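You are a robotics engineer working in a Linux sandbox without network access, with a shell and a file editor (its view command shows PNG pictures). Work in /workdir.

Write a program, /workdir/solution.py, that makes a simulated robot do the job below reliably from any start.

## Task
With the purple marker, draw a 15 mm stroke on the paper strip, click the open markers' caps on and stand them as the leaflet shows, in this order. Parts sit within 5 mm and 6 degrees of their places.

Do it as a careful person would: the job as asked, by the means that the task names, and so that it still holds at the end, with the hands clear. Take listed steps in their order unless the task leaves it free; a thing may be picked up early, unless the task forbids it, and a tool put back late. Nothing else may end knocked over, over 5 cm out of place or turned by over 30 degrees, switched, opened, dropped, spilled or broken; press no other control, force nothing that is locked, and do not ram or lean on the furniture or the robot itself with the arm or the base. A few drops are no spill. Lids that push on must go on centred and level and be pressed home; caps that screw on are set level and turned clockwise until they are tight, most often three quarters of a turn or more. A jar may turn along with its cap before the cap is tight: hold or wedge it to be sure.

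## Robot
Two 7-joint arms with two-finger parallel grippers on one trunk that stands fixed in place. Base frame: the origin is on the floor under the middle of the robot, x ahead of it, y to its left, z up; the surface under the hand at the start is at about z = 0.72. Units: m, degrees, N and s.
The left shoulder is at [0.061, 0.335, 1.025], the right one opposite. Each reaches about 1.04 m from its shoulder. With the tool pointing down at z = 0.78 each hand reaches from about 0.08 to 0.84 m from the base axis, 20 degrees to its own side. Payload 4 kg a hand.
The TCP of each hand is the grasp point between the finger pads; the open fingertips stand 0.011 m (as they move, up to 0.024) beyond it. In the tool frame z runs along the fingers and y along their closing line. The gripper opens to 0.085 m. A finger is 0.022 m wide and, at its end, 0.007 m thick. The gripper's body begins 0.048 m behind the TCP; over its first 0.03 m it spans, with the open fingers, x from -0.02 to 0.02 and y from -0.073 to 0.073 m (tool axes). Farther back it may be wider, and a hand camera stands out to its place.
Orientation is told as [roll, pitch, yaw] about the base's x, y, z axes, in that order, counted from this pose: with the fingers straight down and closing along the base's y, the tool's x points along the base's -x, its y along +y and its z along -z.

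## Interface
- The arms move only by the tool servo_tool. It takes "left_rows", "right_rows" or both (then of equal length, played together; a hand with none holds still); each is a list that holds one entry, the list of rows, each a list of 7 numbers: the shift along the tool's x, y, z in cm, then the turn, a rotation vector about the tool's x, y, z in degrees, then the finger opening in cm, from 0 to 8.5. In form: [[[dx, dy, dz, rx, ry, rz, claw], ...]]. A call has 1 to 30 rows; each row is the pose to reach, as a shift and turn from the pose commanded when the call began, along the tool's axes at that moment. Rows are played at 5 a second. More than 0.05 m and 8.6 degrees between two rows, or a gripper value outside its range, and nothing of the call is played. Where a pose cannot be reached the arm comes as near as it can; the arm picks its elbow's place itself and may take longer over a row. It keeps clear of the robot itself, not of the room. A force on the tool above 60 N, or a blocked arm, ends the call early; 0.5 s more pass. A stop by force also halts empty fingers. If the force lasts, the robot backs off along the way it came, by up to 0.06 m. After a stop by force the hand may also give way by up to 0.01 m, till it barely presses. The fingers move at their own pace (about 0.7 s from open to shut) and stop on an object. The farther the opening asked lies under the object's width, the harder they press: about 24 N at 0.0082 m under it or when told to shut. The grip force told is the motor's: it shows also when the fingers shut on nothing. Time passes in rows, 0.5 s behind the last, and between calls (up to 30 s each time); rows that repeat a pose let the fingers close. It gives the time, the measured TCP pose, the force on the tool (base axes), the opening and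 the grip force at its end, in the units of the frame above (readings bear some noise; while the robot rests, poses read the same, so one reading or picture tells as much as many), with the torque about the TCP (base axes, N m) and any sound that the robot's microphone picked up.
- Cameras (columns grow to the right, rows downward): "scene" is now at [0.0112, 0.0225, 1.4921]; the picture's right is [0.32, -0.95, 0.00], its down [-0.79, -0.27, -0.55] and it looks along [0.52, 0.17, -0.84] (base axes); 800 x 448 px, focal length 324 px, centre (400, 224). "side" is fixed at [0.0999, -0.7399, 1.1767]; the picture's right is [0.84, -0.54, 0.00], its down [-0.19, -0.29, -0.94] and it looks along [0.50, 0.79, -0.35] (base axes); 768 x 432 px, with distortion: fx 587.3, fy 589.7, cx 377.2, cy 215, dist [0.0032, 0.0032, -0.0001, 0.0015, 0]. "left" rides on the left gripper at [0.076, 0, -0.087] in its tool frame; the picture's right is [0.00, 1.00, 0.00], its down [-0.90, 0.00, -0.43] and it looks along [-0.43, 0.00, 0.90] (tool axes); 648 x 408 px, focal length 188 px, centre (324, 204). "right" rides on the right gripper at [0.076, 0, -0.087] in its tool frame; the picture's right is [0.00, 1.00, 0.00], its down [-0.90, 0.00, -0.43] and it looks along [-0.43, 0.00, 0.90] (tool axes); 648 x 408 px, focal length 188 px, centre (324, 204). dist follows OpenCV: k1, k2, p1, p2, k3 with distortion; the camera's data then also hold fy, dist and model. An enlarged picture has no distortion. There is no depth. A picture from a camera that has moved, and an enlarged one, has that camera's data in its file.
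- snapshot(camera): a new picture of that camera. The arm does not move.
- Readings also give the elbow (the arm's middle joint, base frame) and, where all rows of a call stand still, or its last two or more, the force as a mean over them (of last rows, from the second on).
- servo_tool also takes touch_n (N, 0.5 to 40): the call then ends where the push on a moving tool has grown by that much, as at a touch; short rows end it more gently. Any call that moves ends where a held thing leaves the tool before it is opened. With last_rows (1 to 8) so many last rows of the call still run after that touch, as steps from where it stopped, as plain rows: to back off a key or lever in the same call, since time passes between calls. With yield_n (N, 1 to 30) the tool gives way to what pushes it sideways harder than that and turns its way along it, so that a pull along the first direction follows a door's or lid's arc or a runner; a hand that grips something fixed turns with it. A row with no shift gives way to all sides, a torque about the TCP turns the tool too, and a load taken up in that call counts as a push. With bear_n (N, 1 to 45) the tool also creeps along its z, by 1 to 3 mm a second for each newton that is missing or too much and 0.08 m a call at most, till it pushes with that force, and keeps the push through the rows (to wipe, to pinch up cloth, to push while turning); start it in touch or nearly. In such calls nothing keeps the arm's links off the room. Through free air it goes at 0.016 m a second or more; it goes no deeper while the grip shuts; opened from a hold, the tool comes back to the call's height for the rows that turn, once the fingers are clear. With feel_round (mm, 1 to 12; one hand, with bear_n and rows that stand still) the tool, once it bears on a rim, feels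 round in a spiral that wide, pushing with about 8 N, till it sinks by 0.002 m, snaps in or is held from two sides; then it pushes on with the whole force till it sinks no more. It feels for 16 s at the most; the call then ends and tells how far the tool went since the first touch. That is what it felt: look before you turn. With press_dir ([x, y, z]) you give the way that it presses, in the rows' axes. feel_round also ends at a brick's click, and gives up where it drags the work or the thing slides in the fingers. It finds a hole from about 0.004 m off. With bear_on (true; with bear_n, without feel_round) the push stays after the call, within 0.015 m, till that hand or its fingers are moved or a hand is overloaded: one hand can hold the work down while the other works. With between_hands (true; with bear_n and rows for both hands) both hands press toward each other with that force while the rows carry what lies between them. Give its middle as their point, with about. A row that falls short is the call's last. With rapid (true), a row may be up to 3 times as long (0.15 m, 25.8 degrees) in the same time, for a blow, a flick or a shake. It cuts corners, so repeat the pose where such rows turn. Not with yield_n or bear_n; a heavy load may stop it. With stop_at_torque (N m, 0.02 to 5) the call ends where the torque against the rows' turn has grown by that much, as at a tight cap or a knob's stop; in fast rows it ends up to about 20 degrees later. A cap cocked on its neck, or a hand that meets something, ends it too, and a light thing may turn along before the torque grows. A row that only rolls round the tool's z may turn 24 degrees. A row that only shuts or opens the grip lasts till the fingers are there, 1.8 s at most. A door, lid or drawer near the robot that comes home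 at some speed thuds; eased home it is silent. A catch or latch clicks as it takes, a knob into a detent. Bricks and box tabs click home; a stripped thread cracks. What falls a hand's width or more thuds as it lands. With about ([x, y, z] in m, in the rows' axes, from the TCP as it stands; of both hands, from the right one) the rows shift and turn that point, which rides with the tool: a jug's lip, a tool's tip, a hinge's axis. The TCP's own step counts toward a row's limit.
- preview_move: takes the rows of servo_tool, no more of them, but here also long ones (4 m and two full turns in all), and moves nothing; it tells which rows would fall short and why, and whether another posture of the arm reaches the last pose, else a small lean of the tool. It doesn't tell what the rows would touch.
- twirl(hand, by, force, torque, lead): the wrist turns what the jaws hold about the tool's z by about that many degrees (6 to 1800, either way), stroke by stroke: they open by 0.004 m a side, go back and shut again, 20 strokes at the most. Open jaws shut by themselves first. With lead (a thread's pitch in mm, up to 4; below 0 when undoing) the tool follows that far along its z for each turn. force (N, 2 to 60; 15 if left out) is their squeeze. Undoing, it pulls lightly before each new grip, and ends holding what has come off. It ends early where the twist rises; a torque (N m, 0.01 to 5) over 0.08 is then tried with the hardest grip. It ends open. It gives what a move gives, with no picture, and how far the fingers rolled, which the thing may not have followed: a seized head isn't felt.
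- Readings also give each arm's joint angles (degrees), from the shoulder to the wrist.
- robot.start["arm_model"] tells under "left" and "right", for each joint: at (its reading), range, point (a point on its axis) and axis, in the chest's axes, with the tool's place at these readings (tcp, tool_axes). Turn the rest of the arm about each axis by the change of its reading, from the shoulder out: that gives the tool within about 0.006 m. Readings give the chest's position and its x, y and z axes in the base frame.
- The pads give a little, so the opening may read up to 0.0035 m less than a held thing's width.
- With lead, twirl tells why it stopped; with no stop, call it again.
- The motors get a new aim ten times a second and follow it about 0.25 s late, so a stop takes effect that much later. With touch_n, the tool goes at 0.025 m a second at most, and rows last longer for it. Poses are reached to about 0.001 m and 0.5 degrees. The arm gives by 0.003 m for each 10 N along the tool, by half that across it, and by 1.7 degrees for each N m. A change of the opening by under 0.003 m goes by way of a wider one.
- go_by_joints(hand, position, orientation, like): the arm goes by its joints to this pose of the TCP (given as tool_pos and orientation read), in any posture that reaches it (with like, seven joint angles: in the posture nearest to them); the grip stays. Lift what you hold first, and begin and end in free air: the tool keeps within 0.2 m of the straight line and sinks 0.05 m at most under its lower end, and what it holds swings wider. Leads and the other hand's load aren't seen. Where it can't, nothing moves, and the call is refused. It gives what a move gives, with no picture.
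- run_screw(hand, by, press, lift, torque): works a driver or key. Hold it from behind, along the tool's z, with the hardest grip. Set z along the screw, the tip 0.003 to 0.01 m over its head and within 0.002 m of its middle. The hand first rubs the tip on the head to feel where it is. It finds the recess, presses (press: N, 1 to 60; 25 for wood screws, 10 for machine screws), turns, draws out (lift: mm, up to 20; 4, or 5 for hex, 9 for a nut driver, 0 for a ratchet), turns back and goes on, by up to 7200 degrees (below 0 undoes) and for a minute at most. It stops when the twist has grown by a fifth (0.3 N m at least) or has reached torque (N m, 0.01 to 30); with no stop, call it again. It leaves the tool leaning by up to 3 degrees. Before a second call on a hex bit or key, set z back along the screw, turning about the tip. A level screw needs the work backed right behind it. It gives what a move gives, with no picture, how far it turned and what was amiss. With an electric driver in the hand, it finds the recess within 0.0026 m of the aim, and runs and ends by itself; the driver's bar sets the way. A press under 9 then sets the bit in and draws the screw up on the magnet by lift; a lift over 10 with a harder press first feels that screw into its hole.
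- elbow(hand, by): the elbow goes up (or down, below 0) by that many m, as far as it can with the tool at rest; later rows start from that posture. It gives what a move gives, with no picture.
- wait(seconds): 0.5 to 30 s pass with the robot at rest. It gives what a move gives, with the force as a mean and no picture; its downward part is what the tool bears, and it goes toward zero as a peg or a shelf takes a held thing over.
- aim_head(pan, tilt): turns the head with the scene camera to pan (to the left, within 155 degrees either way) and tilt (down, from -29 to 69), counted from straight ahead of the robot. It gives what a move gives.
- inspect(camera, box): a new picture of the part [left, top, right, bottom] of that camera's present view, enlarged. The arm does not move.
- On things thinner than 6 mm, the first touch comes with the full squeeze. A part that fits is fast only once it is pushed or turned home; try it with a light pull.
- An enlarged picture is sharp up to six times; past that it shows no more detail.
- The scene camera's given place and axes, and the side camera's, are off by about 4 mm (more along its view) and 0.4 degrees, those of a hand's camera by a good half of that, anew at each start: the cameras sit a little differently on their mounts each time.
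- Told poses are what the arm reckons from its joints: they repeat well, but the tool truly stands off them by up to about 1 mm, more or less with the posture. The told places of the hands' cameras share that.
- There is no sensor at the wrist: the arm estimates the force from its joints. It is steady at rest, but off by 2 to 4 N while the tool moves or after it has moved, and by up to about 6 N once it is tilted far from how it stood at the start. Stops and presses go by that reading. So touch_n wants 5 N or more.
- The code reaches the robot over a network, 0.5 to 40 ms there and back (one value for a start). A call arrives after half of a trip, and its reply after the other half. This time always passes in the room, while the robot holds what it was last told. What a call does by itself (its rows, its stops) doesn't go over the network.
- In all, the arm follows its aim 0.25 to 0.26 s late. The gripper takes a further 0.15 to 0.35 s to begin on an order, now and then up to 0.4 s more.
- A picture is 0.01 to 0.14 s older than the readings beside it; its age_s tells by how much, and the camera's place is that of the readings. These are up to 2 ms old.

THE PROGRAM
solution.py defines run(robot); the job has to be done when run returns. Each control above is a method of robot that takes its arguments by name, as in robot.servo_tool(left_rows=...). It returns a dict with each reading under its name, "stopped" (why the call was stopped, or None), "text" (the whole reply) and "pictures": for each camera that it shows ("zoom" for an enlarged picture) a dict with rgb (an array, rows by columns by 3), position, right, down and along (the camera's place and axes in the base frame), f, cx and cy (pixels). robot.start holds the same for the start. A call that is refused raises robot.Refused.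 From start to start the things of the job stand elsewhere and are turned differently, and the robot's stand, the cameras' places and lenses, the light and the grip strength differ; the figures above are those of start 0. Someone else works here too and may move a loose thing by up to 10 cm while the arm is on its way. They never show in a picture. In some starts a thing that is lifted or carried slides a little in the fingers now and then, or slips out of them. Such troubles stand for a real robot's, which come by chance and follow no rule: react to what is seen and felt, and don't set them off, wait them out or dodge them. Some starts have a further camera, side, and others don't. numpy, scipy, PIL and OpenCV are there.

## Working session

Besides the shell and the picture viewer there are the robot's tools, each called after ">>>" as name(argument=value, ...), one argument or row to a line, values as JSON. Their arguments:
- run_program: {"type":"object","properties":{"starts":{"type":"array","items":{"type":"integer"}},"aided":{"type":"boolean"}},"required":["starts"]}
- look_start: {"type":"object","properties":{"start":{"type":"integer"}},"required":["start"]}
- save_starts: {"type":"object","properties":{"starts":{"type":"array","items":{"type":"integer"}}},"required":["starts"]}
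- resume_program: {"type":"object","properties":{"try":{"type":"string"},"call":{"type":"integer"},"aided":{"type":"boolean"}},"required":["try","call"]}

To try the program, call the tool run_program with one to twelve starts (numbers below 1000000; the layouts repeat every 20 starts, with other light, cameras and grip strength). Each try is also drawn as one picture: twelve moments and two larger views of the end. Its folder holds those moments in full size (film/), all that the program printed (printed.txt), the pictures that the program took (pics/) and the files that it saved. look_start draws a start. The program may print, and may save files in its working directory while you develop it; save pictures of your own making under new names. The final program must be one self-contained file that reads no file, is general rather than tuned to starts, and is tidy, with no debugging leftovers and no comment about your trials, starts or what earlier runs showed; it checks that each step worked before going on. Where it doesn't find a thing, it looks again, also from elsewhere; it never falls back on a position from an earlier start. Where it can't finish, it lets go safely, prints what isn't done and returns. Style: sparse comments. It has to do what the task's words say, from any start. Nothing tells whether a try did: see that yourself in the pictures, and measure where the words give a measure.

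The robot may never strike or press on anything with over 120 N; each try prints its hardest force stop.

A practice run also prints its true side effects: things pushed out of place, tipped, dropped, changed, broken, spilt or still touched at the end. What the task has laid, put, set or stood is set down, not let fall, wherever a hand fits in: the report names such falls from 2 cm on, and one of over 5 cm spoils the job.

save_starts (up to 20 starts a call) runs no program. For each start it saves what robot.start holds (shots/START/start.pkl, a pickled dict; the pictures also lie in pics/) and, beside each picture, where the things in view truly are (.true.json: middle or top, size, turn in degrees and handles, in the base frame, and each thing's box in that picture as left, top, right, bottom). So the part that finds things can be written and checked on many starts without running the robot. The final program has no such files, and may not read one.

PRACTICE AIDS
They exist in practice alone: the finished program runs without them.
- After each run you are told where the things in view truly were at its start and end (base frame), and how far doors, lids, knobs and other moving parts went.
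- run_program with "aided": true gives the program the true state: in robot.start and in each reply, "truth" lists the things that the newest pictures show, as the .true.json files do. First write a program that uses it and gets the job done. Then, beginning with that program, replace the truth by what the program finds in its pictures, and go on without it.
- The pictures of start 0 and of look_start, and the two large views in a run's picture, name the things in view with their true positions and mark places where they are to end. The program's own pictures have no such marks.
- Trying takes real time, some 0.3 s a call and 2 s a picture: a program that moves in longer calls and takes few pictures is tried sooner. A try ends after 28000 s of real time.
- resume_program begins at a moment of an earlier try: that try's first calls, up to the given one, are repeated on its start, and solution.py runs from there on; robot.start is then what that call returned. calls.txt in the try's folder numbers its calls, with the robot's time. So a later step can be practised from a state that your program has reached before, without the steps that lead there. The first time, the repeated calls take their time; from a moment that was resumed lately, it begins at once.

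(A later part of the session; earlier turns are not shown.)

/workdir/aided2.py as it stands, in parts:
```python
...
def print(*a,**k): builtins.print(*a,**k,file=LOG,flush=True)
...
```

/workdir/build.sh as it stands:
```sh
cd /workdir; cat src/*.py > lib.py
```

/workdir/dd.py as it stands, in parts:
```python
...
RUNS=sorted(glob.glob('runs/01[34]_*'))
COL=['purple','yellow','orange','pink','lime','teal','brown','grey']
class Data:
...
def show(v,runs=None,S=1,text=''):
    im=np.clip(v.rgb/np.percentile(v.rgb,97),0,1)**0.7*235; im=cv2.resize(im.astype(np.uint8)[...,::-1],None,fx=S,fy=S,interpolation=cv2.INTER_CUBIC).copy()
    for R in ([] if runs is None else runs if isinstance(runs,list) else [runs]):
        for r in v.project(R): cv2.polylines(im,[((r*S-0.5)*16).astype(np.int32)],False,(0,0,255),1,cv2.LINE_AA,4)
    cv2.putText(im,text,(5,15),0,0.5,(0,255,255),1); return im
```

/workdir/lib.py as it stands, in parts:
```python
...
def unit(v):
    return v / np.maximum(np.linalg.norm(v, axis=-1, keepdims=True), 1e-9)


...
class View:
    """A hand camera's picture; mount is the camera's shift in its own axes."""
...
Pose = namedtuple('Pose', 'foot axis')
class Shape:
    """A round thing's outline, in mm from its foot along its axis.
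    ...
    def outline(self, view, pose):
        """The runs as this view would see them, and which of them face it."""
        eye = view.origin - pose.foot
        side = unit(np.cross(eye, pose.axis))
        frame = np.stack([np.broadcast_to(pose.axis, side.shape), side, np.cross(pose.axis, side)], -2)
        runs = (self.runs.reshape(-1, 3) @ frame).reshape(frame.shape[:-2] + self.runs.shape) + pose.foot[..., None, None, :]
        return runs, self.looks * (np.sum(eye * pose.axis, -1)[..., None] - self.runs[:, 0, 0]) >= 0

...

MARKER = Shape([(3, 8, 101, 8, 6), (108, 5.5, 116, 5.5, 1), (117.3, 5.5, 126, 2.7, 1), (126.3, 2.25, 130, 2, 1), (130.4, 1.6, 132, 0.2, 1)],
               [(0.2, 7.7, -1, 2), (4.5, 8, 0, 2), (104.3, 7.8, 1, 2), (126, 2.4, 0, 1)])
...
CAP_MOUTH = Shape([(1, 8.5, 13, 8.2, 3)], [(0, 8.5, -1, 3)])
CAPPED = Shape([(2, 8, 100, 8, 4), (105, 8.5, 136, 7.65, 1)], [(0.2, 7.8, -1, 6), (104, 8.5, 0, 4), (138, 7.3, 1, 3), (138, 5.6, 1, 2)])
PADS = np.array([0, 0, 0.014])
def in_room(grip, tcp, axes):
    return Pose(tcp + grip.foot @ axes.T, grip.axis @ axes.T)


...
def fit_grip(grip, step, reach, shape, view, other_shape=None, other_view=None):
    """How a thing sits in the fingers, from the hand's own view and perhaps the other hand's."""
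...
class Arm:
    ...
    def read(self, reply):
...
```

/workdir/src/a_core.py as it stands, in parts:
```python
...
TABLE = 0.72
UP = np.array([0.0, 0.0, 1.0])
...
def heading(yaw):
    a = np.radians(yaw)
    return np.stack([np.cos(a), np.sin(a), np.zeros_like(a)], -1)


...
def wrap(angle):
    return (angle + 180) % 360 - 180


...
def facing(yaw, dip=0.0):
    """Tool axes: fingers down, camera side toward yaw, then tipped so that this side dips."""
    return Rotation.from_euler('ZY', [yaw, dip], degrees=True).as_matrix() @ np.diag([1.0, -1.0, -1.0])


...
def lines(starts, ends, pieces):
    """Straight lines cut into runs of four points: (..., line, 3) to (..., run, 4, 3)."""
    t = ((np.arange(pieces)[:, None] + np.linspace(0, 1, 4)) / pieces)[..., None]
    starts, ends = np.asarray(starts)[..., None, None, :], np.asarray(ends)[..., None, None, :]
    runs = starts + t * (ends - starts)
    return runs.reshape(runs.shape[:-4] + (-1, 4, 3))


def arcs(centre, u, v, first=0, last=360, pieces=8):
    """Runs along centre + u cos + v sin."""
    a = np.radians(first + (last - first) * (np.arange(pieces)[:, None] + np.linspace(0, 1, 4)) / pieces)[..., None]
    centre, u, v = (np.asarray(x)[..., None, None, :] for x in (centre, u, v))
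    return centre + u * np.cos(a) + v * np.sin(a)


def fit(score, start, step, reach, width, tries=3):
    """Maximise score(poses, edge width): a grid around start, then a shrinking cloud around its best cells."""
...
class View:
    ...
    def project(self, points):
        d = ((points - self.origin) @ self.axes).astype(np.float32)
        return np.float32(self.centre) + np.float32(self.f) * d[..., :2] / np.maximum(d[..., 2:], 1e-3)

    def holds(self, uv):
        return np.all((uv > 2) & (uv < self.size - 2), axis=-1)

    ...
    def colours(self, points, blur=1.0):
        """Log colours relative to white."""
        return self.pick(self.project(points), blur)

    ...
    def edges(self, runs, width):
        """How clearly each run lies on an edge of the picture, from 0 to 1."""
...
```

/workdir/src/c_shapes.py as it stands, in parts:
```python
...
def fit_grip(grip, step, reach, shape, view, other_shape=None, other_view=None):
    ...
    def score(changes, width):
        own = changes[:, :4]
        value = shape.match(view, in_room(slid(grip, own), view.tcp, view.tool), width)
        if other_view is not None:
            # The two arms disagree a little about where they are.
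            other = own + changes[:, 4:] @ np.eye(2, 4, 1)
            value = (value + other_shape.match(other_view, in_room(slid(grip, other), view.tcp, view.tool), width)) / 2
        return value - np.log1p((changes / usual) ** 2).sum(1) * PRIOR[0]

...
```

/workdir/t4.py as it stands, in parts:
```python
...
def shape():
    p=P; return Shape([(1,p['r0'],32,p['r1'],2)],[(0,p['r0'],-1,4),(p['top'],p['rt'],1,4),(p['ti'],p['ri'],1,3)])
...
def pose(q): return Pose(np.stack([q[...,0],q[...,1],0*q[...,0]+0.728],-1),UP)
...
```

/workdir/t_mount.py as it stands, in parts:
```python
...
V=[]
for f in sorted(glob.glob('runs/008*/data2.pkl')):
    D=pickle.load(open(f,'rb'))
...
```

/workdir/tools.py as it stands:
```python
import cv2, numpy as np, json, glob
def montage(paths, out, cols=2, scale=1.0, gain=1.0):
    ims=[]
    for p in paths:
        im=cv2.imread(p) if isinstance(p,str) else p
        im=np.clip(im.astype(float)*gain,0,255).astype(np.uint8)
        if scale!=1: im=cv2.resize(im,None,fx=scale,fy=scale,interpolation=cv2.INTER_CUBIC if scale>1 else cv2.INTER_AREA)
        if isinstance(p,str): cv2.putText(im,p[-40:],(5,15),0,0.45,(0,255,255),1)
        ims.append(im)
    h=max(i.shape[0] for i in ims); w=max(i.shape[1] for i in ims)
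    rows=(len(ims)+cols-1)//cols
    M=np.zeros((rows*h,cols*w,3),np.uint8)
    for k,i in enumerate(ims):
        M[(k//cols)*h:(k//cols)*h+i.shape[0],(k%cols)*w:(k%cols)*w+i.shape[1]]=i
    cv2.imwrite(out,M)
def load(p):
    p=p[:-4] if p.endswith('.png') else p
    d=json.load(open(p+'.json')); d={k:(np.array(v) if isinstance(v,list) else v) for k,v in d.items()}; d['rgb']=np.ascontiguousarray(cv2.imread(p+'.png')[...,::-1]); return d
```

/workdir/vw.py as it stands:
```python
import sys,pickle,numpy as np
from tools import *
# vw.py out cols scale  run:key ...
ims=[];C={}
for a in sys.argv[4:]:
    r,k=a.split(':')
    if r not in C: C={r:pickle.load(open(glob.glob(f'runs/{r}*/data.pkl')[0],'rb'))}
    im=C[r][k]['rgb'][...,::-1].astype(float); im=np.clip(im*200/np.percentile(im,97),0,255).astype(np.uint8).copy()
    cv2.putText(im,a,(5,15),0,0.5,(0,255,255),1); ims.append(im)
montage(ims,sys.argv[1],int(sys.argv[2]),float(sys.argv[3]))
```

```bash
cd /workdir && ls runs && ls start0/pics && python3 -c "
import pickle
D=pickle.load(open('runs/014_start113/data.pkl','rb'))
print(list(D.keys()))
for k,v in D['grey_done']['truth'].items(): print(k,v)
" && cat t5.py
```

```text
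002_start0
003_start0
004_start0
005_start0
006_start0
007_start20
007_start21
007_start22
008_start10
008_start11
008_start13
008_start14
008_start16
008_start19
008_start3
008_start4
008_start6
008_start8
009_start14
010_start14
011_start14
012_start100
012_start101
012_start102
012_start103
012_start104
012_start105
012_start106
012_start107
013_start101
013_start103
014_start108
014_start109
014_start110
014_start111
014_start112
014_start113
014_start115
014_start116
014_start117
014_start118
014_start119
015_start113
000_left.json
000_left.png
000_right.json
000_right.png
000_scene.json
000_scene.png
000_side.json
000_side.png
['L_survey', 'R_survey', 'purple_plate', 'purple_tray', 'purple_meetL', 'purple_meetR', 'purple_stand', 'purple_hole', 'purple_done', 'yellow_plate', 'yellow_tray', 'yellow_meetL', 'yellow_meetR', 'yellow_stand', 'yellow_hole', 'yellow_done', 'orange_plate', 'orange_tray', 'orange_meetL', 'orange_meetR', 'orange_stand', 'orange_hole', 'orange_done', 'pink_plate', 'pink_tray', 'pink_meetL', 'pink_meetR', 'pink_stand', 'pink_hole', 'pink_done', 'lime_plate', 'lime_tray', 'lime_meetL', 'lime_meetR', 'lime_stand', 'lime_hole', 'lime_done', 'teal_plate', 'teal_tray', 'teal_meetL', 'teal_meetR', 'teal_stand', 'teal_hole', 'teal_done', 'brown_plate', 'brown_tray', 'brown_meetL', 'brown_meetR', 'brown_stand', 'brown_hole', 'brown_done', 'grey_plate', 'grey_tray', 'grey_meetL', 'grey_meetR', 'grey_stand', 'grey_hole', 'grey_done']
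purple marker {'name': 'purple marker', 'centre': [0.666, 0.086, 0.794], 'size': [0.016, 0.016, 0.132], 'yaw': 31.0, 'tilt': 0, 'foot_top_z': [0.728, 0.859]}
paper strip {'name': 'paper strip', 'centre': [0.725, -0.028, 0.724], 'corners': [[0.874, -0.072, 0.733], [0.873, 0.023, 0.721], [0.576, 0.018, 0.722], [0.577, -0.076, 0.736]], 'top_z': 0.736, 'own_corners': [[0.576, 0.018, 0.722], [0.577, -0.076, 0.736], [0.874, -0.072, 0.733], [0.873, 0.023, 0.721]], 'lies_open': 1.0}
bamboo stand {'name': 'bamboo stand', 'centre': [0.596, 0.085, 0.743], 'size': [0.184, 0.096, 0.046], 'yaw': -24.0, 'tilt': 0, 'foot_top_z': [0.72, 0.766]}
yellow marker {'name': 'yellow marker', 'centre': [0.551, 0.138, 0.794], 'size': [0.016, 0.016, 0.132], 'yaw': 30.0, 'tilt': 0, 'foot_top_z': [0.728, 0.859]}
orange marker {'name': 'orange marker', 'centre': [0.588, 0.12, 0.794], 'size': [0.016, 0.016, 0.132], 'yaw': -17.0, 'tilt': 0, 'foot_top_z': [0.728, 0.859]}
pink marker {'name': 'pink marker', 'centre': [0.627, 0.102, 0.794], 'size': [0.016, 0.016, 0.132], 'yaw': 8.0, 'tilt': 0, 'foot_top_z': [0.728, 0.859]}
lime marker {'name': 'lime marker', 'centre': [0.531, 0.095, 0.794], 'size': [0.016, 0.016, 0.132], 'yaw': 7.0, 'tilt': 0, 'foot_top_z': [0.728, 0.859]}
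teal marker {'name': 'teal marker', 'centre': [0.571, 0.078, 0.794], 'size': [0.016, 0.016, 0.132], 'yaw': 9.0, 'tilt': 0, 'foot_top_z': [0.728, 0.859]}
brown marker {'name': 'brown marker', 'centre': [0.609, 0.062, 0.794], 'size': [0.016, 0.016, 0.132], 'yaw': -37.0, 'tilt': 0, 'foot_top_z': [0.728, 0.859]}
grey marker {'name': 'grey marker', 'centre': [0.647, 0.044, 0.794], 'size': [0.016, 0.016, 0.132], 'yaw': -14.0, 'tilt': 0, 'foot_top_z': [0.728, 0.859]}
yellow marker cap {'name': 'yellow marker cap', 'centre': [0.551, 0.138, 0.849], 'size': [0.017, 0.017, 0.034], 'yaw': -91.0, 'tilt': 0, 'foot_top_z': [0.832, 0.866]}
orange marker cap {'name': 'orange marker cap', 'centre': [0.588, 0.12, 0.849], 'size': [0.017, 0.017, 0.034], 'yaw': -90.0, 'tilt': 0, 'foot_top_z': [0.832, 0.866]}
pink marker cap {'name': 'pink marker cap', 'centre': [0.627, 0.102, 0.849], 'size': [0.017, 0.017, 0.034], 'yaw': -91.0, 'tilt': 0, 'foot_top_z': [0.832, 0.866]}
purple marker cap {'name': 'purple marker cap', 'centre': [0.666, 0.086, 0.849], 'size': [0.017, 0.017, 0.034], 'yaw': -91.0, 'tilt': 0, 'foot_top_z': [0.832, 0.866]}
lime marker cap {'name': 'lime marker cap', 'centre': [0.531, 0.095, 0.849], 'size': [0.017, 0.017, 0.034], 'yaw': -92.0, 'tilt': 0, 'foot_top_z': [0.832, 0.866]}
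teal marker cap {'name': 'teal marker cap', 'centre': [0.571, 0.078, 0.849], 'size': [0.017, 0.017, 0.034], 'yaw': -91.0, 'tilt': 0, 'foot_top_z': [0.832, 0.866]}
from dd import *
import sys
PRIOR[0]=float(sys.argv[1]); wrong=float(sys.argv[2]); rng=np.random.default_rng(1)
GM=Pose(np.array([-.058,0,.015]),np.array([1.,0,0])); up=facing(-25,-20).T@UP; GC=Pose(PADS-0.024*up,up)
def diff(g,g0,s): 
    d=(g.foot+s*g.axis-g0.foot-s*g0.axis)*1000; n=np.cross([0,1,0],g0.axis); return np.array([d@g0.axis,d@n,np.degrees(np.arcsin(g.axis@n))])
A=[];t0=time.time()
for r in RUNS[::int(sys.argv[3])]:
    d=Data(r)
    for c in COL:
        if c+'_meetR' not in d.D: continue
        L,R=d(c+'_meetL'),d(c+'_meetR')
        w=lambda g:slid(g,rng.uniform(-1,1,4)*[.008,.003,0,10]*wrong)
        m,s1=fit_grip(w(GM),[.002,.0015,.0004,1.5],[6,3,0,9],MARKER,R,MARKER_TOP,L)
        k,s2=fit_grip(w(GC),[.002,.0015,.0004,3],[5,4,0,5],CAP,L,CAP_MOUTH,R)
        tm=((np.array(R.truth[c+' marker']['centre'])-R.tcp)@R.tool-[.008,0,.015])*1000
        a=np.r_[diff(m,GM,.132),s1*100,diff(k,GC,0),s2*100,tm[0],-tm[2],R.truth.get(c+' marker cap',{'tilt':0})['tilt']]; A.append(a)
        if a[-1]>2 and not wrong: print(d.name,c,a)
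A=np.array(A); print(sys.argv,(time.time()-t0)/len(A)); print(A.mean(0),A.std(0),A.min(0),A.max(0),sep='\n'); 
if not wrong: np.save('tmp/A.npy',A)
else: B=np.load('tmp/A.npy'); print('dev',(A-B).std(0),np.abs(A-B).max(0))
```

View /workdir/start0/pics/000_scene.png

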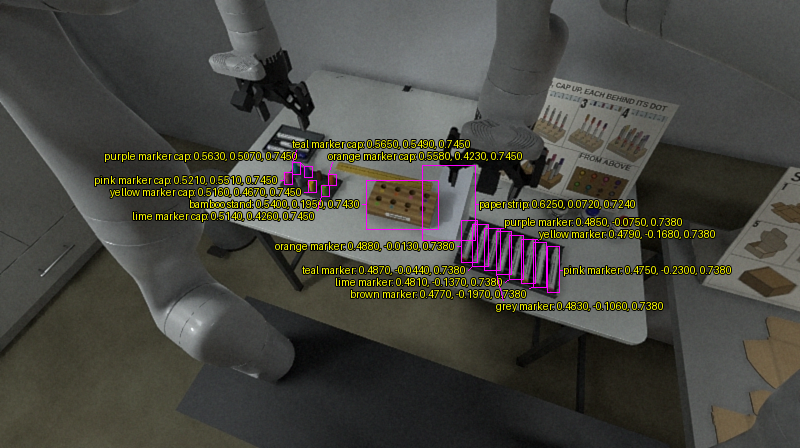

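```bash
cd /workdir && python3 vw.py tmp/a.png 2 1.2 014_start113:L_survey 014_start113:R_survey 014_start113:purple_stand 014_start113:grey_stand 014_start113:purple_hole 014_start113:grey_hole
```

```text
(no output)
```

View /workdir/tmp/a.png

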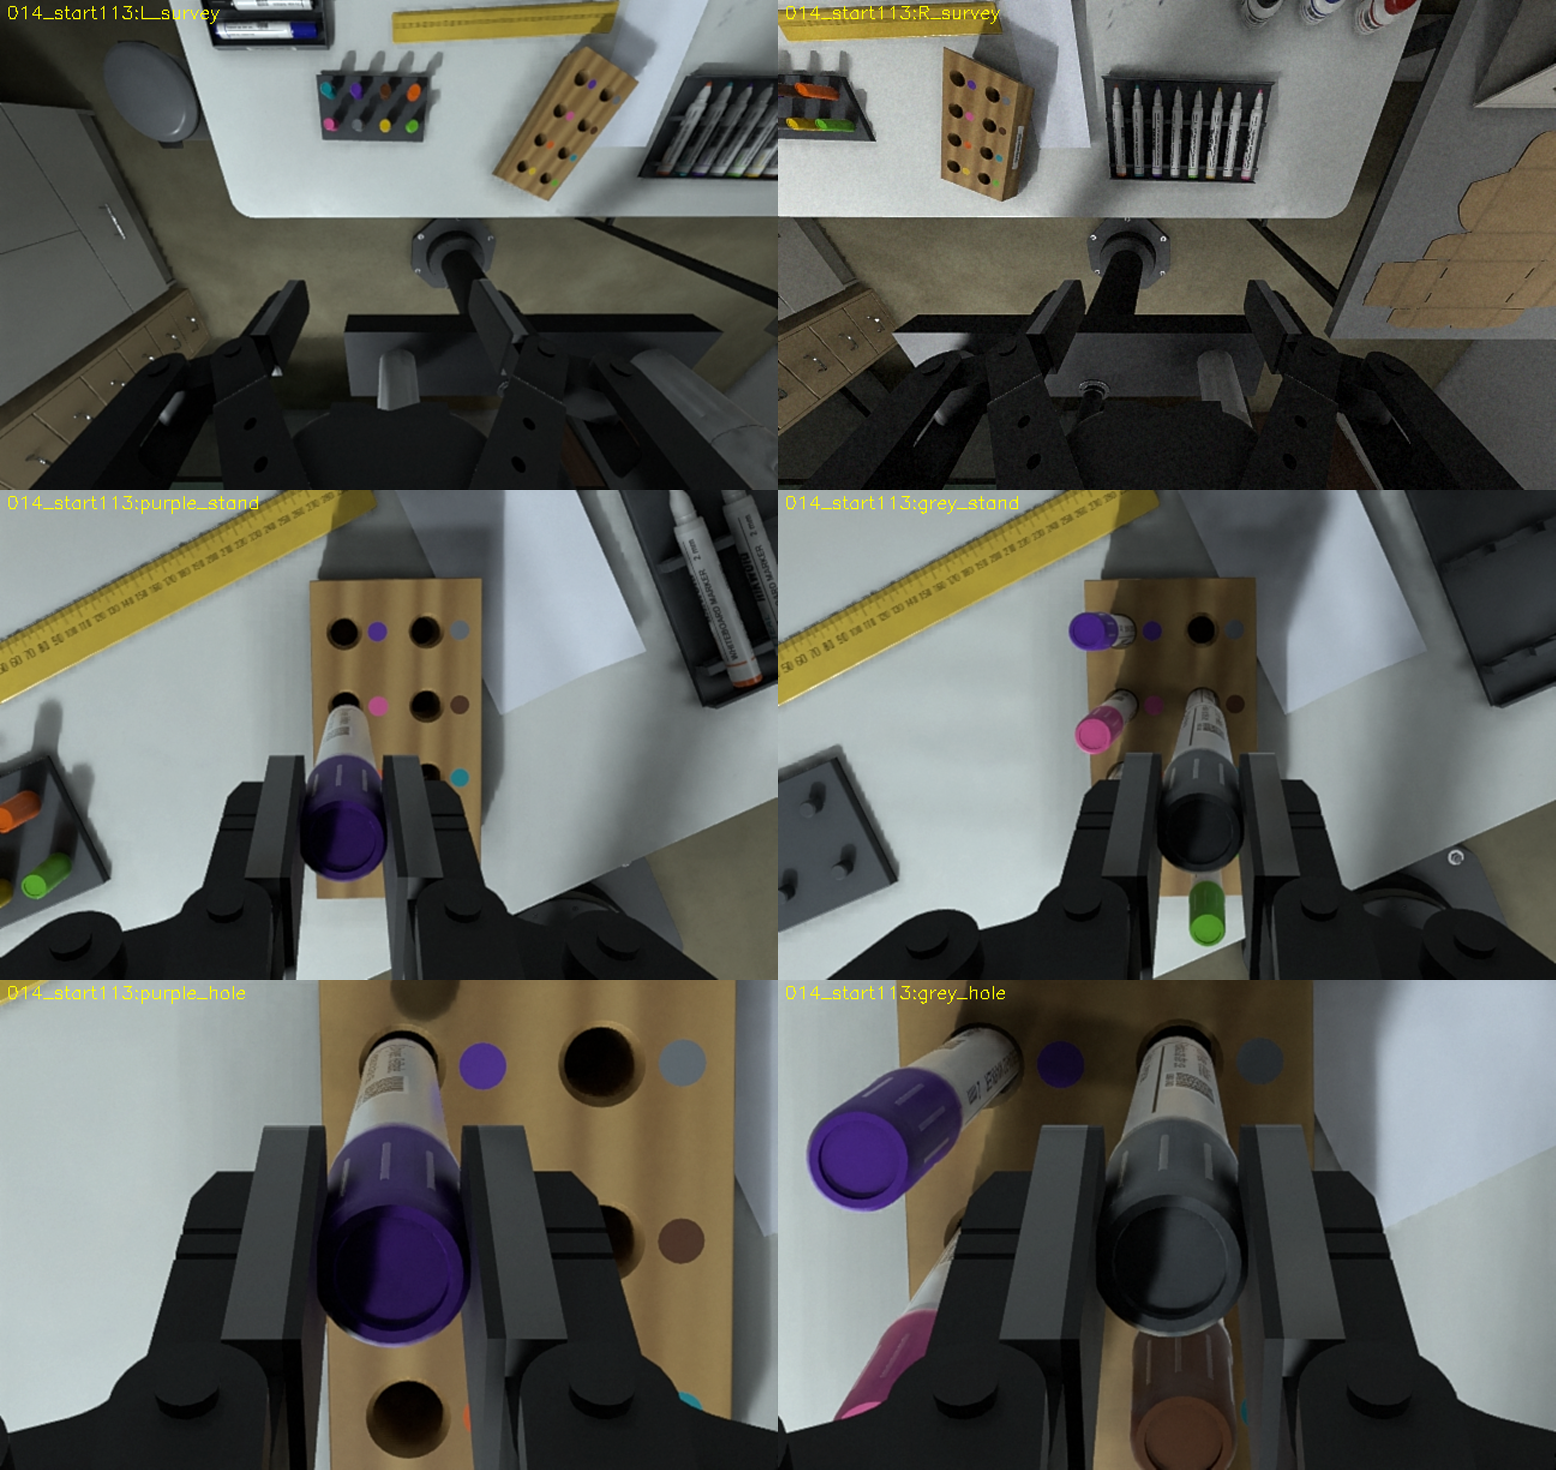

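```bash
cd /workdir && sed -i 's/\* PRIOR\[0\]/* 0.01/; /^PRIOR=/d' src/c_shapes.py && cat > src/d_stand.py <<'EOF'
HOLES = np.array([(x, y, 0) for y in (29, -17) for x in (63, 21, -21, -63)]) / 1000
DOTS = HOLES - [0, 0.0185, 0]
CORNERS = np.array([(92, 48, 0), (-92, 48, 0), (-92, -48, 0), (92, -48, 0)]) / 1000
STAND_TOP = TABLE + 0.0465
STAND_EDGES = np.vstack([*arcs(DOTS, (0.0055, 0, 0), (0, 0.0055, 0), pieces=4),
                         *arcs(HOLES - 0.0014 * UP, (0.0085, 0, 0), (0, 0.0085, 0), pieces=4),
                         lines(CORNERS, np.roll(CORNERS, 1, 0), 4)])


def on_stand(stand, points):
    """Stand points in the room; stand holds x, y, z and yaw."""
    frame = np.stack([heading(stand[..., 3]), heading(stand[..., 3] + 90), 0 * stand[..., :3] + UP], -2)
    return (points.reshape(-1, 3) @ frame + stand[..., None, :3]).reshape(stand.shape[:-1] + points.shape)


def fit_stand(view, stand, reach=(3, 3, 0, 2)):
    def score(stands, width):
        runs = on_stand(stands, STAND_EDGES)
        shown = view.holds(view.project(on_stand(stand, STAND_EDGES[:, 1])))
        return view.edges(runs[:, shown], width).mean(-1) - 0.01 * ((stands[:, 2] - STAND_TOP) / 0.002) ** 2

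    return fit(score, stand, np.array([0.0015, 0.0015, 0.001, 1.5]), reach, 0.0015, tries=2)
EOF
sh build.sh && cat > t6.py <<'EOF'
from dd import *
A=[];C=[];W=[];ims=[];t0=time.time()
for r in RUNS:
    d=Data(r)
    for k in ['L_survey','R_survey','purple_stand','purple_hole','lime_stand','lime_hole','grey_stand','grey_hole']:
        if k not in d.D: continue
        v=d(k); t=v.truth['bamboo stand']; s0=np.array([*t['centre'][:2],STAND_TOP,t['yaw']])
        if d.name and abs(wrap(t['yaw']))>90: pass
        s,sc=fit_stand(v,s0)
        print(d.name,k,(s-s0)*[1000,1000,1000,1],round(sc,2),t['centre'][2],t['tilt'],t['yaw']) if d.name in('113','108','116') else 0
        A.append((k,(s-s0)*[1000,1000,1000,1],sc))
        if k=='L_survey' or k=='R_survey':
            C.append(v.colours(on_stand(s,DOTS),0.6)); W.append(np.median(v.colours(on_stand(s,np.vstack([HOLES+[0.021,0,0],DOTS-[0.021,0,0]]))),0))
        if d.name=='113' and k[0] in 'pg': ims.append(show(v,on_stand(s,STAND_EDGES),1.2))
print((time.time()-t0)/len(A))
for k in sorted({a[0] for a in A}):
    B=np.array([np.r_[a[1],a[2]*100] for a in A if a[0]==k]); print(k,len(B),B.mean(0),B.std(0),B.min(0),B.max(0))
np.set_printoptions(precision=2)
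C=np.array(C); W=np.array(W); print(W)
ch=C-C.mean(-1,keepdims=True); print(np.median(ch,0),ch.std(0),np.median(C.mean(-1),0))
montage(ims,'tmp/a.png',2)
EOF
python3 t6.py
```

```text
108 L_survey [-1.2 -0.  -0.3  0.1] 0.63 0.743 0 -137.0
108 R_survey [ 0.6 -1.  -0.3  0.4] 0.62 0.743 0 -137.0
108 purple_stand [-0.8 -0.2 -1.3  0.4] 0.61 0.743 0 -137.0
108 purple_hole [-0.2  0.  -0.9  0.2] 0.51 0.743 0 -137.0
108 lime_stand [-0.7  0.3 -1.2  0.4] 0.59 0.743 0 -137.0
108 lime_hole [-0.4  0.4 -0.2  0.9] 0.46 0.743 0 -137.0
108 grey_stand [-0.7  0.1 -0.7  0.2] 0.57 0.743 0 -137.0
108 grey_hole [-0.5 -0.9  0.7  0.3] 0.4 0.743 0 -137.0
113 L_survey [ 0.4 -1.  -0.2  0.3] 0.64 0.743 0 -24.0
113 R_survey [-1.  -0.1 -0.3 -0.2] 0.7 0.743 0 -24.0
113 purple_stand [ 0.6 -1.9 -1.1 -0.2] 0.49 0.743 0 -24.0
113 purple_hole [-0.4 -2.  -1.4  0.1] 0.48 0.743 0 -24.0
113 lime_stand [-0.8 -1.4 -1.4  0.1] 0.6 0.743 0 -24.0
113 lime_hole [-0.4 -1.9 -1.  -0.3] 0.52 0.743 0 -24.0
113 grey_stand [-0.  -2.4 -1.3 -0.1] 0.42 0.743 0 -24.0
113 grey_hole [-0.5 -1.9 -0.2  0.1] 0.38 0.743 0 -24.0
116 L_survey [-2.4 -0.2 -0.  -0.2] 0.68 0.743 0 36.0
116 R_survey [-1.5  2.1  0.1 -0.4] 0.66 0.743 0 36.0
116 purple_stand [-1.1  0.3 -1.8 -0.5] 0.66 0.743 0 36.0
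116 purple_hole [-1.3  0.4 -1.4 -0.5] 0.6 0.743 0 36.0
116 lime_stand [-0.9 -0.3 -1.4 -0.2] 0.6 0.743 0 36.0
116 lime_hole [-0.5 -0.7 -0.9 -0.1] 0.44 0.743 0 36.0
116 grey_stand [-0.7  0.9 -1.2 -0.5] 0.56 0.743 0 36.0
116 grey_hole [-1.2 -1.   0.1  1.7] 0.34 0.743 0 36.0
0.18322800860113028
L_survey 13 [-0.6 -0.2 -0.1 -0.1 63.6] [1.2 1.  0.2 0.4 2.5] [-2.4 -1.8 -0.5 -0.9 58.5] [ 1.7  1.5  0.2  0.5 68.1]
R_survey 13 [-0.6  0.8 -0.2  0.1 64.9] [1.  2.9 0.3 0.4 3. ] [-2.9 -4.  -0.8 -0.5 58.2] [ 1.1  8.3  0.4  0.6 69.6]
grey_hole 10 [-0.3 -0.2  0.1  0.2 38.7] [1.1 1.8 0.6 1.1 5.3] [-1.8 -1.9 -1.1 -1.9 32.4] [ 1.8  4.9  0.8  1.7 48.1]
grey_stand 10 [-0.  -0.  -0.8 -0.1 48.6] [1.1 1.1 0.5 0.6 6.3] [-1.1 -2.4 -1.4 -1.  40.4] [ 2.6  2.1  0.   1.2 56.9]
lime_hole 13 [-0.2  0.3 -0.6  0.  46.4] [0.7 1.2 0.8 0.8 4.3] [-1.9 -1.9 -2.3 -0.9 39.9] [ 1.3  2.5  1.1  1.6 56.9]
lime_stand 13 [ 0.   0.1 -0.8 -0.1 56.3] [1.1 0.9 0.7 0.4 4.9] [-1.4 -1.4 -1.5 -0.6 42.6] [ 2.4  2.5  0.4  0.8 60.5]
purple_hole 13 [-0.1  0.  -0.5 -0.1 51.7] [1.  0.8 0.7 0.5 6.1] [-1.5 -2.  -1.4 -0.8 42.2] [ 2.2  1.5  1.1  1.2 62.4]
purple_stand 13 [ 0.   0.  -1.  -0.2 57.5] [0.9 0.9 0.4 0.4 6.1] [-1.1 -1.9 -1.8 -0.6 47.6] [ 2.2  1.6 -0.3  0.7 65.6]
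[[-0.4  -0.63 -1.04]
 [-0.02 -0.25 -0.67]
 [-0.28 -0.51 -0.93]
 [-0.06 -0.28 -0.68]
 [-0.55 -0.78 -1.19]
 [-0.18 -0.37 -0.63]
 [-0.51 -0.74 -1.19]
 [-0.18 -0.4  -0.82]
 [-0.19 -0.4  -0.76]
 [-0.09 -0.29 -0.65]
 [-0.23 -0.45 -0.86]
 [ 0.2   0.02 -0.24]
 [-0.21 -0.44 -0.85]
 [-0.12 -0.35 -0.77]
 [-0.29 -0.52 -0.94]
 [ 0.14 -0.07 -0.46]
 [-0.22 -0.44 -0.8 ]
 [-0.13 -0.34 -0.71]
 [-0.17 -0.4  -0.77]
 [ 0.1  -0.11 -0.42]
 [-0.2  -0.4  -0.77]
 [ 0.1  -0.11 -0.46]
 [-0.25 -0.48 -0.86]
 [ 0.05 -0.17 -0.55]
 [-0.33 -0.57 -0.99]
 [-0.06 -0.28 -0.69]]
[[ 0.01 -0.42  0.42]
 [ 0.38 -0.39  0.01]
 [ 0.72 -0.   -0.72]
 [ 0.53  0.32 -0.85]
 [-0.01 -0.01  0.01]
 [ 0.34 -0.02 -0.32]
 [-0.54  0.24  0.29]
 [ 0.07  0.48 -0.54]] [[0.07 0.12 0.17]
 [0.03 0.04 0.02]
 [0.1  0.04 0.14]
 [0.1  0.09 0.19]
 [0.02 0.01 0.02]
 [0.07 0.01 0.08]
 [0.16 0.08 0.09]
 [0.03 0.09 0.12]] [-0.73 -0.3  -0.62 -0.43 -0.53 -1.06 -0.6  -0.59]
```

```bash
cd /workdir && cat > t7.py <<'EOF'
from dd import *
import sys
up=facing(-25,-20).T@UP; GK=Pose(PADS-0.128*up,up); H=heading(-25); N=heading(65)
A=[];ims=[];t0=time.time()
for r in RUNS:
    d=Data(r)
    for c in COL:
        if c+'_hole' not in d.D: continue
        row=[]
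        for k in ['_stand','_hole']:
            v=d(c+k); g,sc=fit_grip(GK,[.002,.0015,.0004,0.6],[4,2,0,12],CAPPED,v)
            p=in_room(g,v.tcp,v.tool); t=v.truth[c+' marker']
            cen=p.foot+0.066*p.axis; e=(cen-t['centre'])*1000
            f=(p.foot-in_room(GK,v.tcp,v.tool).foot)*1000
            row+=[e@H,e@N,e[2],f@H,f@N,f[2],np.degrees(np.arcsin(p.axis@H)),t['tilt'],sc*100]
            if (t['tilt']>2 or sc<0.42) and k=='_hole' and len(ims)<9: ims.append(show(v,CAPPED.outline(v,p)[0][CAPPED.outline(v,p)[1]],1,d.name+c))
        A.append(row)
        if t['tilt']>1 or abs(row[9])>2: print(d.name,c,np.array(row))
A=np.array(A); print((time.time()-t0)/len(A)/2,len(A)); print(A.mean(0),A.std(0),A.min(0),A.max(0),sep='\n'); print((A[:,:9]-A[:,9:]).std(0),np.abs(A[:,:9]-A[:,9:]).max(0))
montage(ims,'tmp/a.png',3)
EOF
python3 t7.py
```

```text
103 yellow [ 1.8 -0.6 -1.6  0.6  0.2 -2.3  0.3  1.  38.4  3.  -0.6 -0.6  5.   0.1 -1.2 -1.6  1.  51.4]
103 orange [ 2.4 -0.5  0.8  2.6 -0.2  0.4  0.3  1.  50.9  2.7 -0.5  2.8  2.4 -0.2  2.3  0.1  0.  62.7]
103 pink [ 1.7 -0.   1.9  4.5 -0.1  1.4 -0.7  1.  51.1  2.1 -0.4  3.3  4.4 -0.2  1.8 -0.7  1.  59. ]
103 lime [ 1.5 -0.5 -0.7  1.7  0.2 -1.7  0.2  1.  26.4  2.3 -0.9  0.5  3.  -0.2  0.  -0.3  1.  54.6]
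103 teal [-1.9 -0.7 -0.7 -6.4 -0.  -0.9  4.1  1.  39.1  2.2 -0.6 -0.4  2.9  0.2 -0.8 -1.   1.  52.5]
103 brown [ 1.3  0.5  1.3 -0.6 -0.1  0.4  0.4  1.  51.6  2.1 -0.4  1.   0.2 -1.   1.3  0.2  1.  50.7]
103 grey [ 2.  -0.   2.4  0.8 -0.3  1.3  0.5  1.  51.   2.1  0.2  2.8  1.1 -0.3  2.2  0.2  0.  61.8]
108 lime [-11.4  -0.2   4.2 -16.3  -0.    4.2   8.    3.   48.    0.2  -1.2   1.4   7.7  -0.3   0.7  -3.    3.   56. ]
109 yellow [-0.9  1.   1.1  2.9  0.2  0.2 -1.3  1.  22.5 -0.2  0.6  0.6  3.   0.1 -0.2 -1.4  2.  51.4]
113 yellow [  1.1  -1.4  -0.5   0.3  -1.3  -1.4   1.5   1.   19.8  -9.4  -0.3   0.7 -18.2   0.5   0.6   7.5   1.   47.9]
116 purple [-0.2 -0.7  1.7 -3.  -0.2  1.1  1.4  1.  51.9  2.2 -0.3  2.1  0.8  0.   1.3 -0.3  1.  57. ]
116 teal [-0.3  0.3  1.1 -3.1  0.   1.1  1.4  1.  47.9  2.9 -0.1  1.9  2.8 -0.3  2.2 -0.5  1.  53.8]
118 purple [-3.7  1.   1.6 -4.4  0.  -0.3  3.1  2.  15.7 -0.1  0.9 -0.4  5.2 -0.2 -2.  -2.1  2.  56.9]
0.2223602280472264 99
[-0.9 -0.1 -0.3 -2.2 -0.1 -0.5  1.3  0.9 44.1  0.3 -0.2  0.2  0.6 -0.1  0.1 -0.2  0.8 54.7]
[ 2.3  0.7  2.5  4.6  0.4  2.4  2.3  0.4 11.8  1.3  0.7  1.8  2.5  0.5  1.7  1.1  0.5  4.2]
[-11.4  -1.5 -13.6 -18.3  -1.3 -13.4  -1.9   0.   11.8  -9.4  -1.9  -6.8 -18.2  -1.4  -6.   -3.    0.   46.2]
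[ 2.7  1.8  4.2  6.1  1.3  4.2  8.6  3.  62.5  3.   1.7  4.7  7.7  1.   5.   7.5  3.  63.8]
[ 2.5  0.7  2.9  5.4  0.5  2.9  2.6  0.4 11.7] [11.6  1.6 14.5 24.   1.8 14.7 11.   1.  41.3]
```

View /workdir/tmp/a.png

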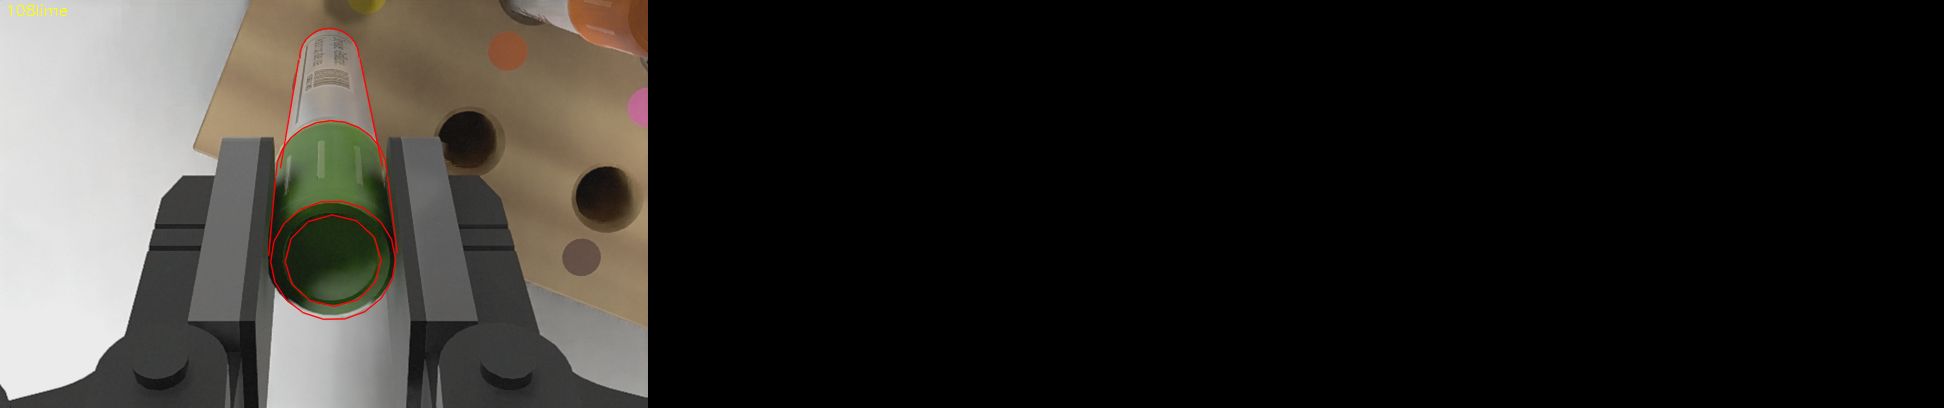

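```bash
cd /workdir && cat > t8.py <<'EOF'
from dd import *
up=facing(-25,-20).T@UP; GK=Pose(PADS-0.128*up,up)
ims=[]
for r,c in [('runs/014_start113','yellow'),('runs/013_start103','yellow'),('runs/014_start118','purple')]:
    d=Data(r); v=d(c+'_hole'); g,sc=fit_grip(GK,[.002,.0015,.0004,0.6],[4,2,0,12],CAPPED,v); p=in_room(g,v.tcp,v.tool)
    o=CAPPED.outline(v,p); ims+=[show(v,None,1.3),show(v,o[0][o[1]],1.3,'%.2f'%sc)]
montage(ims,'tmp/a.png',2)
EOF
python3 t8.py
```

```text
(no output)
```

View /workdir/tmp/a.png

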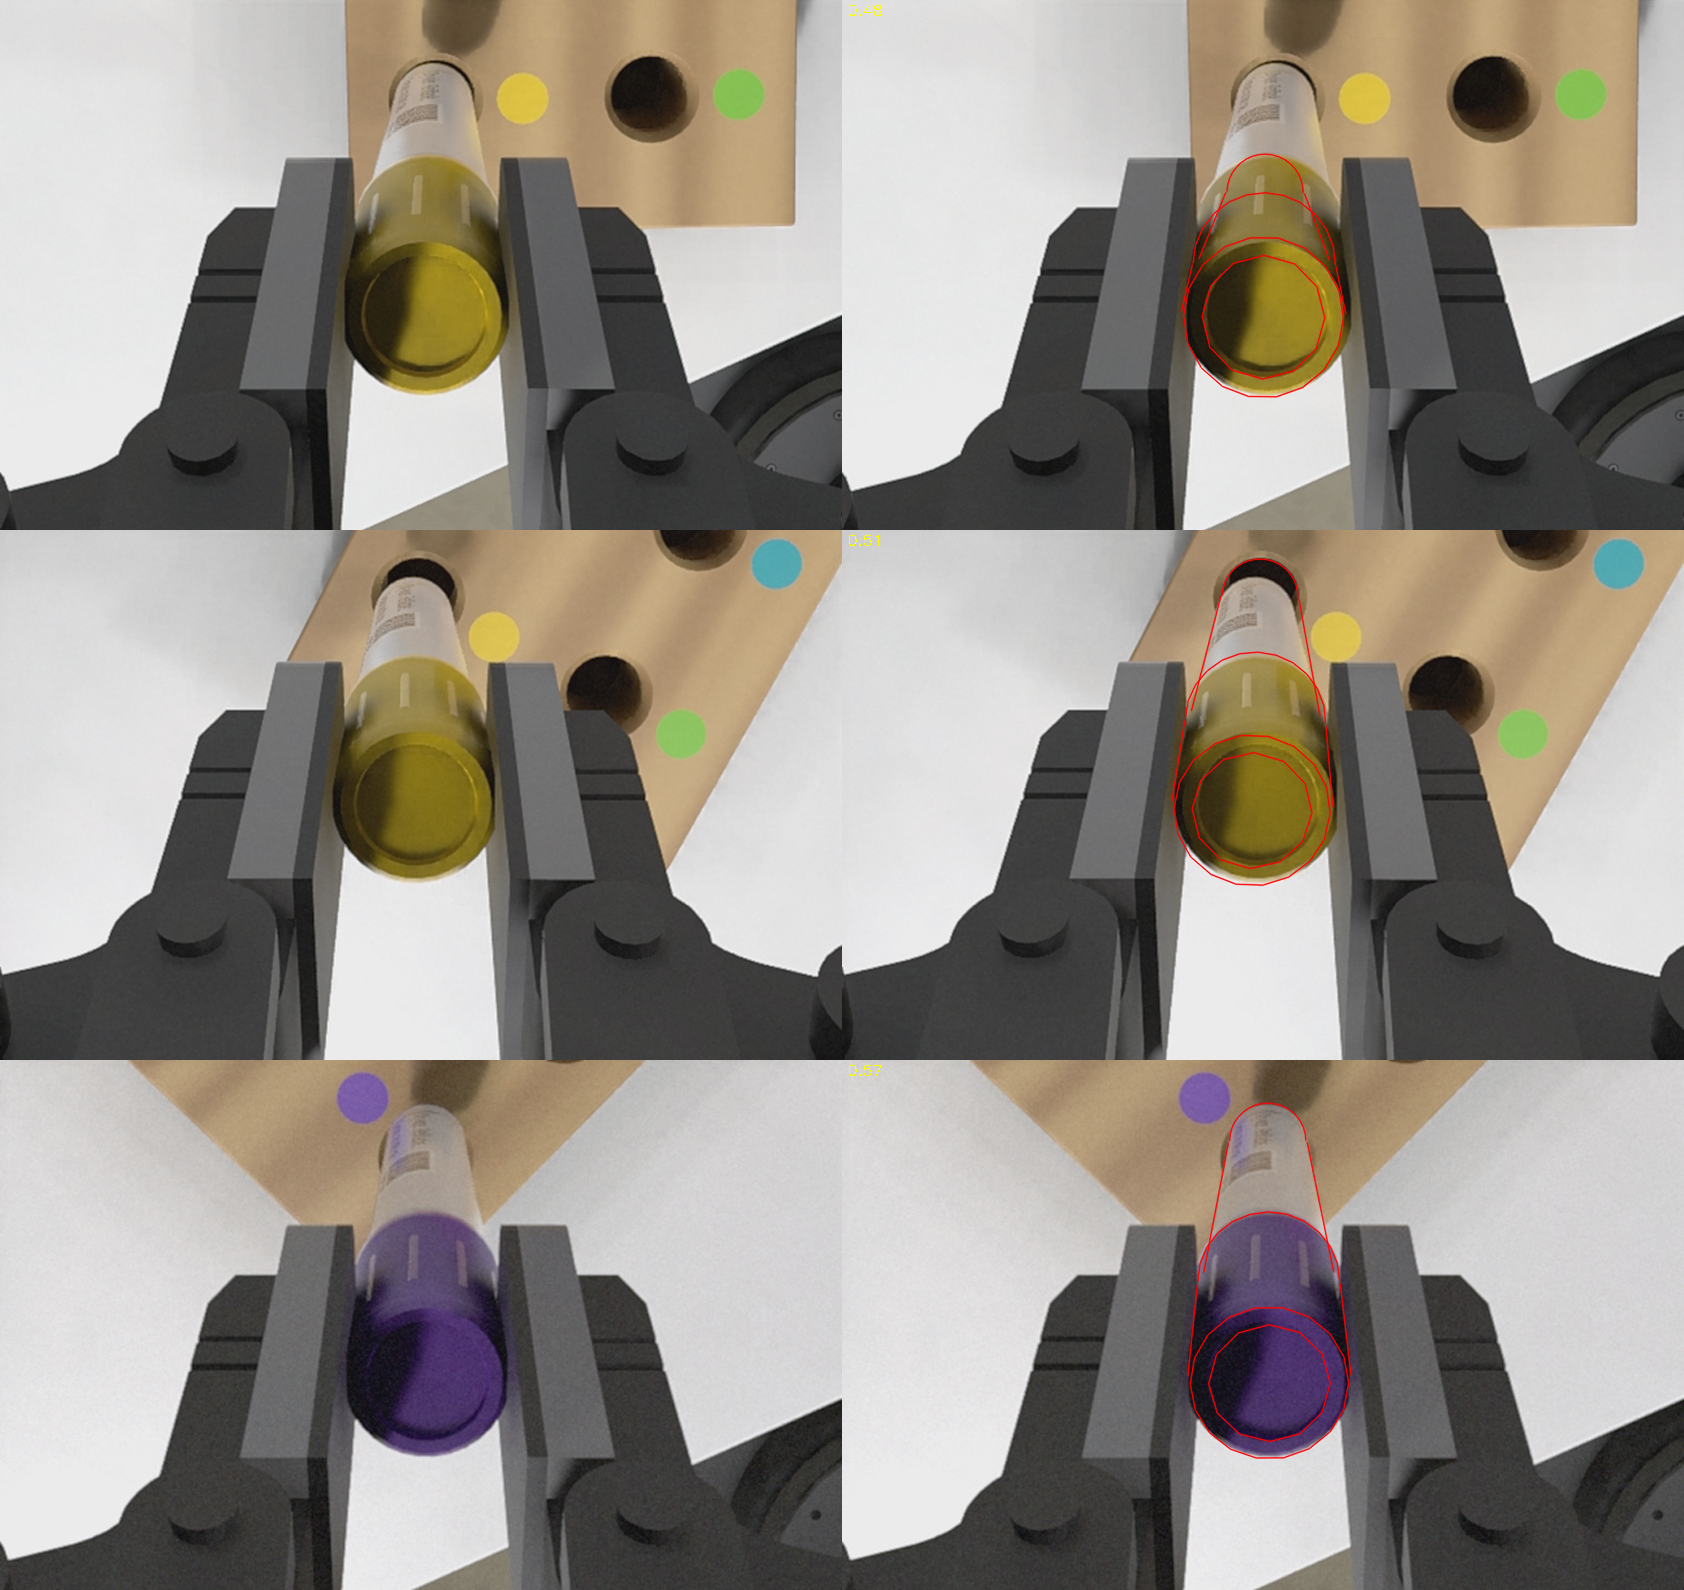

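```bash
cd /workdir && python3 - <<'EOF'
s=open('src/c_shapes.py').read()
s=s.replace('''MARKER = Shape(''','''class Hanging(Shape):
    """Seen from above, a white barrel's foot is the one edge with much more blue inside than outside."""

    def match(self, view, pose, width):
        rim = pose.foot + 0.008 * np.cross(pose.axis, unit(np.cross(view.origin - pose.foot, pose.axis)))
        rise = view.colours(rim + 0.004 * pose.axis, 2) - view.colours(rim - 0.004 * pose.axis, 2)
        return super().match(view, pose, width) + 0.1 * (np.tanh(rise[..., 2] / 0.25) - 1)


MARKER = Shape(''',1)
s=s.replace('CAPPED = Shape(','CAPPED = Hanging(')
open('src/c_shapes.py','w').write(s)
EOF
sh build.sh; sed -i "s/for k in \['_stand','_hole'\]/for k in ['_hole']/; s/abs(row\[9\])>2/abs(row[0])>2.2/; s/; print((A\[:,:9\].*//; s/(t\['tilt'\]>2 or sc<0.42)/(abs(row[0])>2.2 or sc<0.42)/" t7.py; python3 t7.py
python3 - <<'EOF'
import pickle,glob,numpy as np,cv2
from lib import *
from tools import *
ims=[]
for r in sorted(glob.glob('runs/008*')):
    D=pickle.load(open(r+'/data2.pkl','rb'))
    if not ims: print(D.keys())
    p=D['R_survey']; v=View(p)
    g=np.stack(np.meshgrid(np.arange(.95,.35,-.0015),np.arange(.3,-.3,-.0015),[0.722],indexing='ij'),-1)[:,:,0]
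    c=v.colours(g,1.2); ok=v.holds(v.project(g)); b=c.mean(-1); w=np.median(c[ok&(b>np.percentile(b[ok],60))],0); c=c-w
    im=np.clip(np.exp(c)*180,0,255).astype(np.uint8)[...,::-1]*ok[...,None]
    ch=c-c.mean(-1,keepdims=True)
    im2=(np.clip(128+ch*1500,0,255).astype(np.uint8)[...,::-1]*ok[...,None])
    im=np.ascontiguousarray(im); cv2.putText(im,r[-3:],(5,15),0,0.5,(0,255,255),1)
    ims+=[im,im2]
montage(ims,'tmp/b.png',4)
EOF
```

```text
103 orange [ 2.7 -0.5  2.8  2.3 -0.2  2.3  0.1  0.  61.7]
108 lime [ 0.1 -1.2  1.3  7.7 -0.3  0.6 -3.   3.  55.6]
109 yellow [-0.2  0.6  0.6  2.9  0.1 -0.2 -1.4  2.  49.7]
118 purple [-0.1  0.9 -0.4  5.2 -0.2 -2.  -2.1  2.  56.9]
0.10362795266238126 99
[ 0.1 -0.2  0.1 -0.  -0.1 -0.1  0.1  0.8 53.8]
[0.8 0.8 2.1 1.5 0.6 2.  0.6 0.5 4.6]
[-1.5 -2.5 -7.1 -2.9 -1.5 -6.3 -3.   0.  41.2]
[ 2.7  1.7  4.8  7.7  0.9  4.4  1.8  3.  63.8]
dict_keys(['truth', 'left_f0', 'left_f1', 'right_f0', 'right_f1', 'L_survey', 'R_survey', 'tray', 'tray_zoom', 'caps', 'caps_zoom', 'stand', 'stand_zoom', 'paper', 'paper_zoom'])
```

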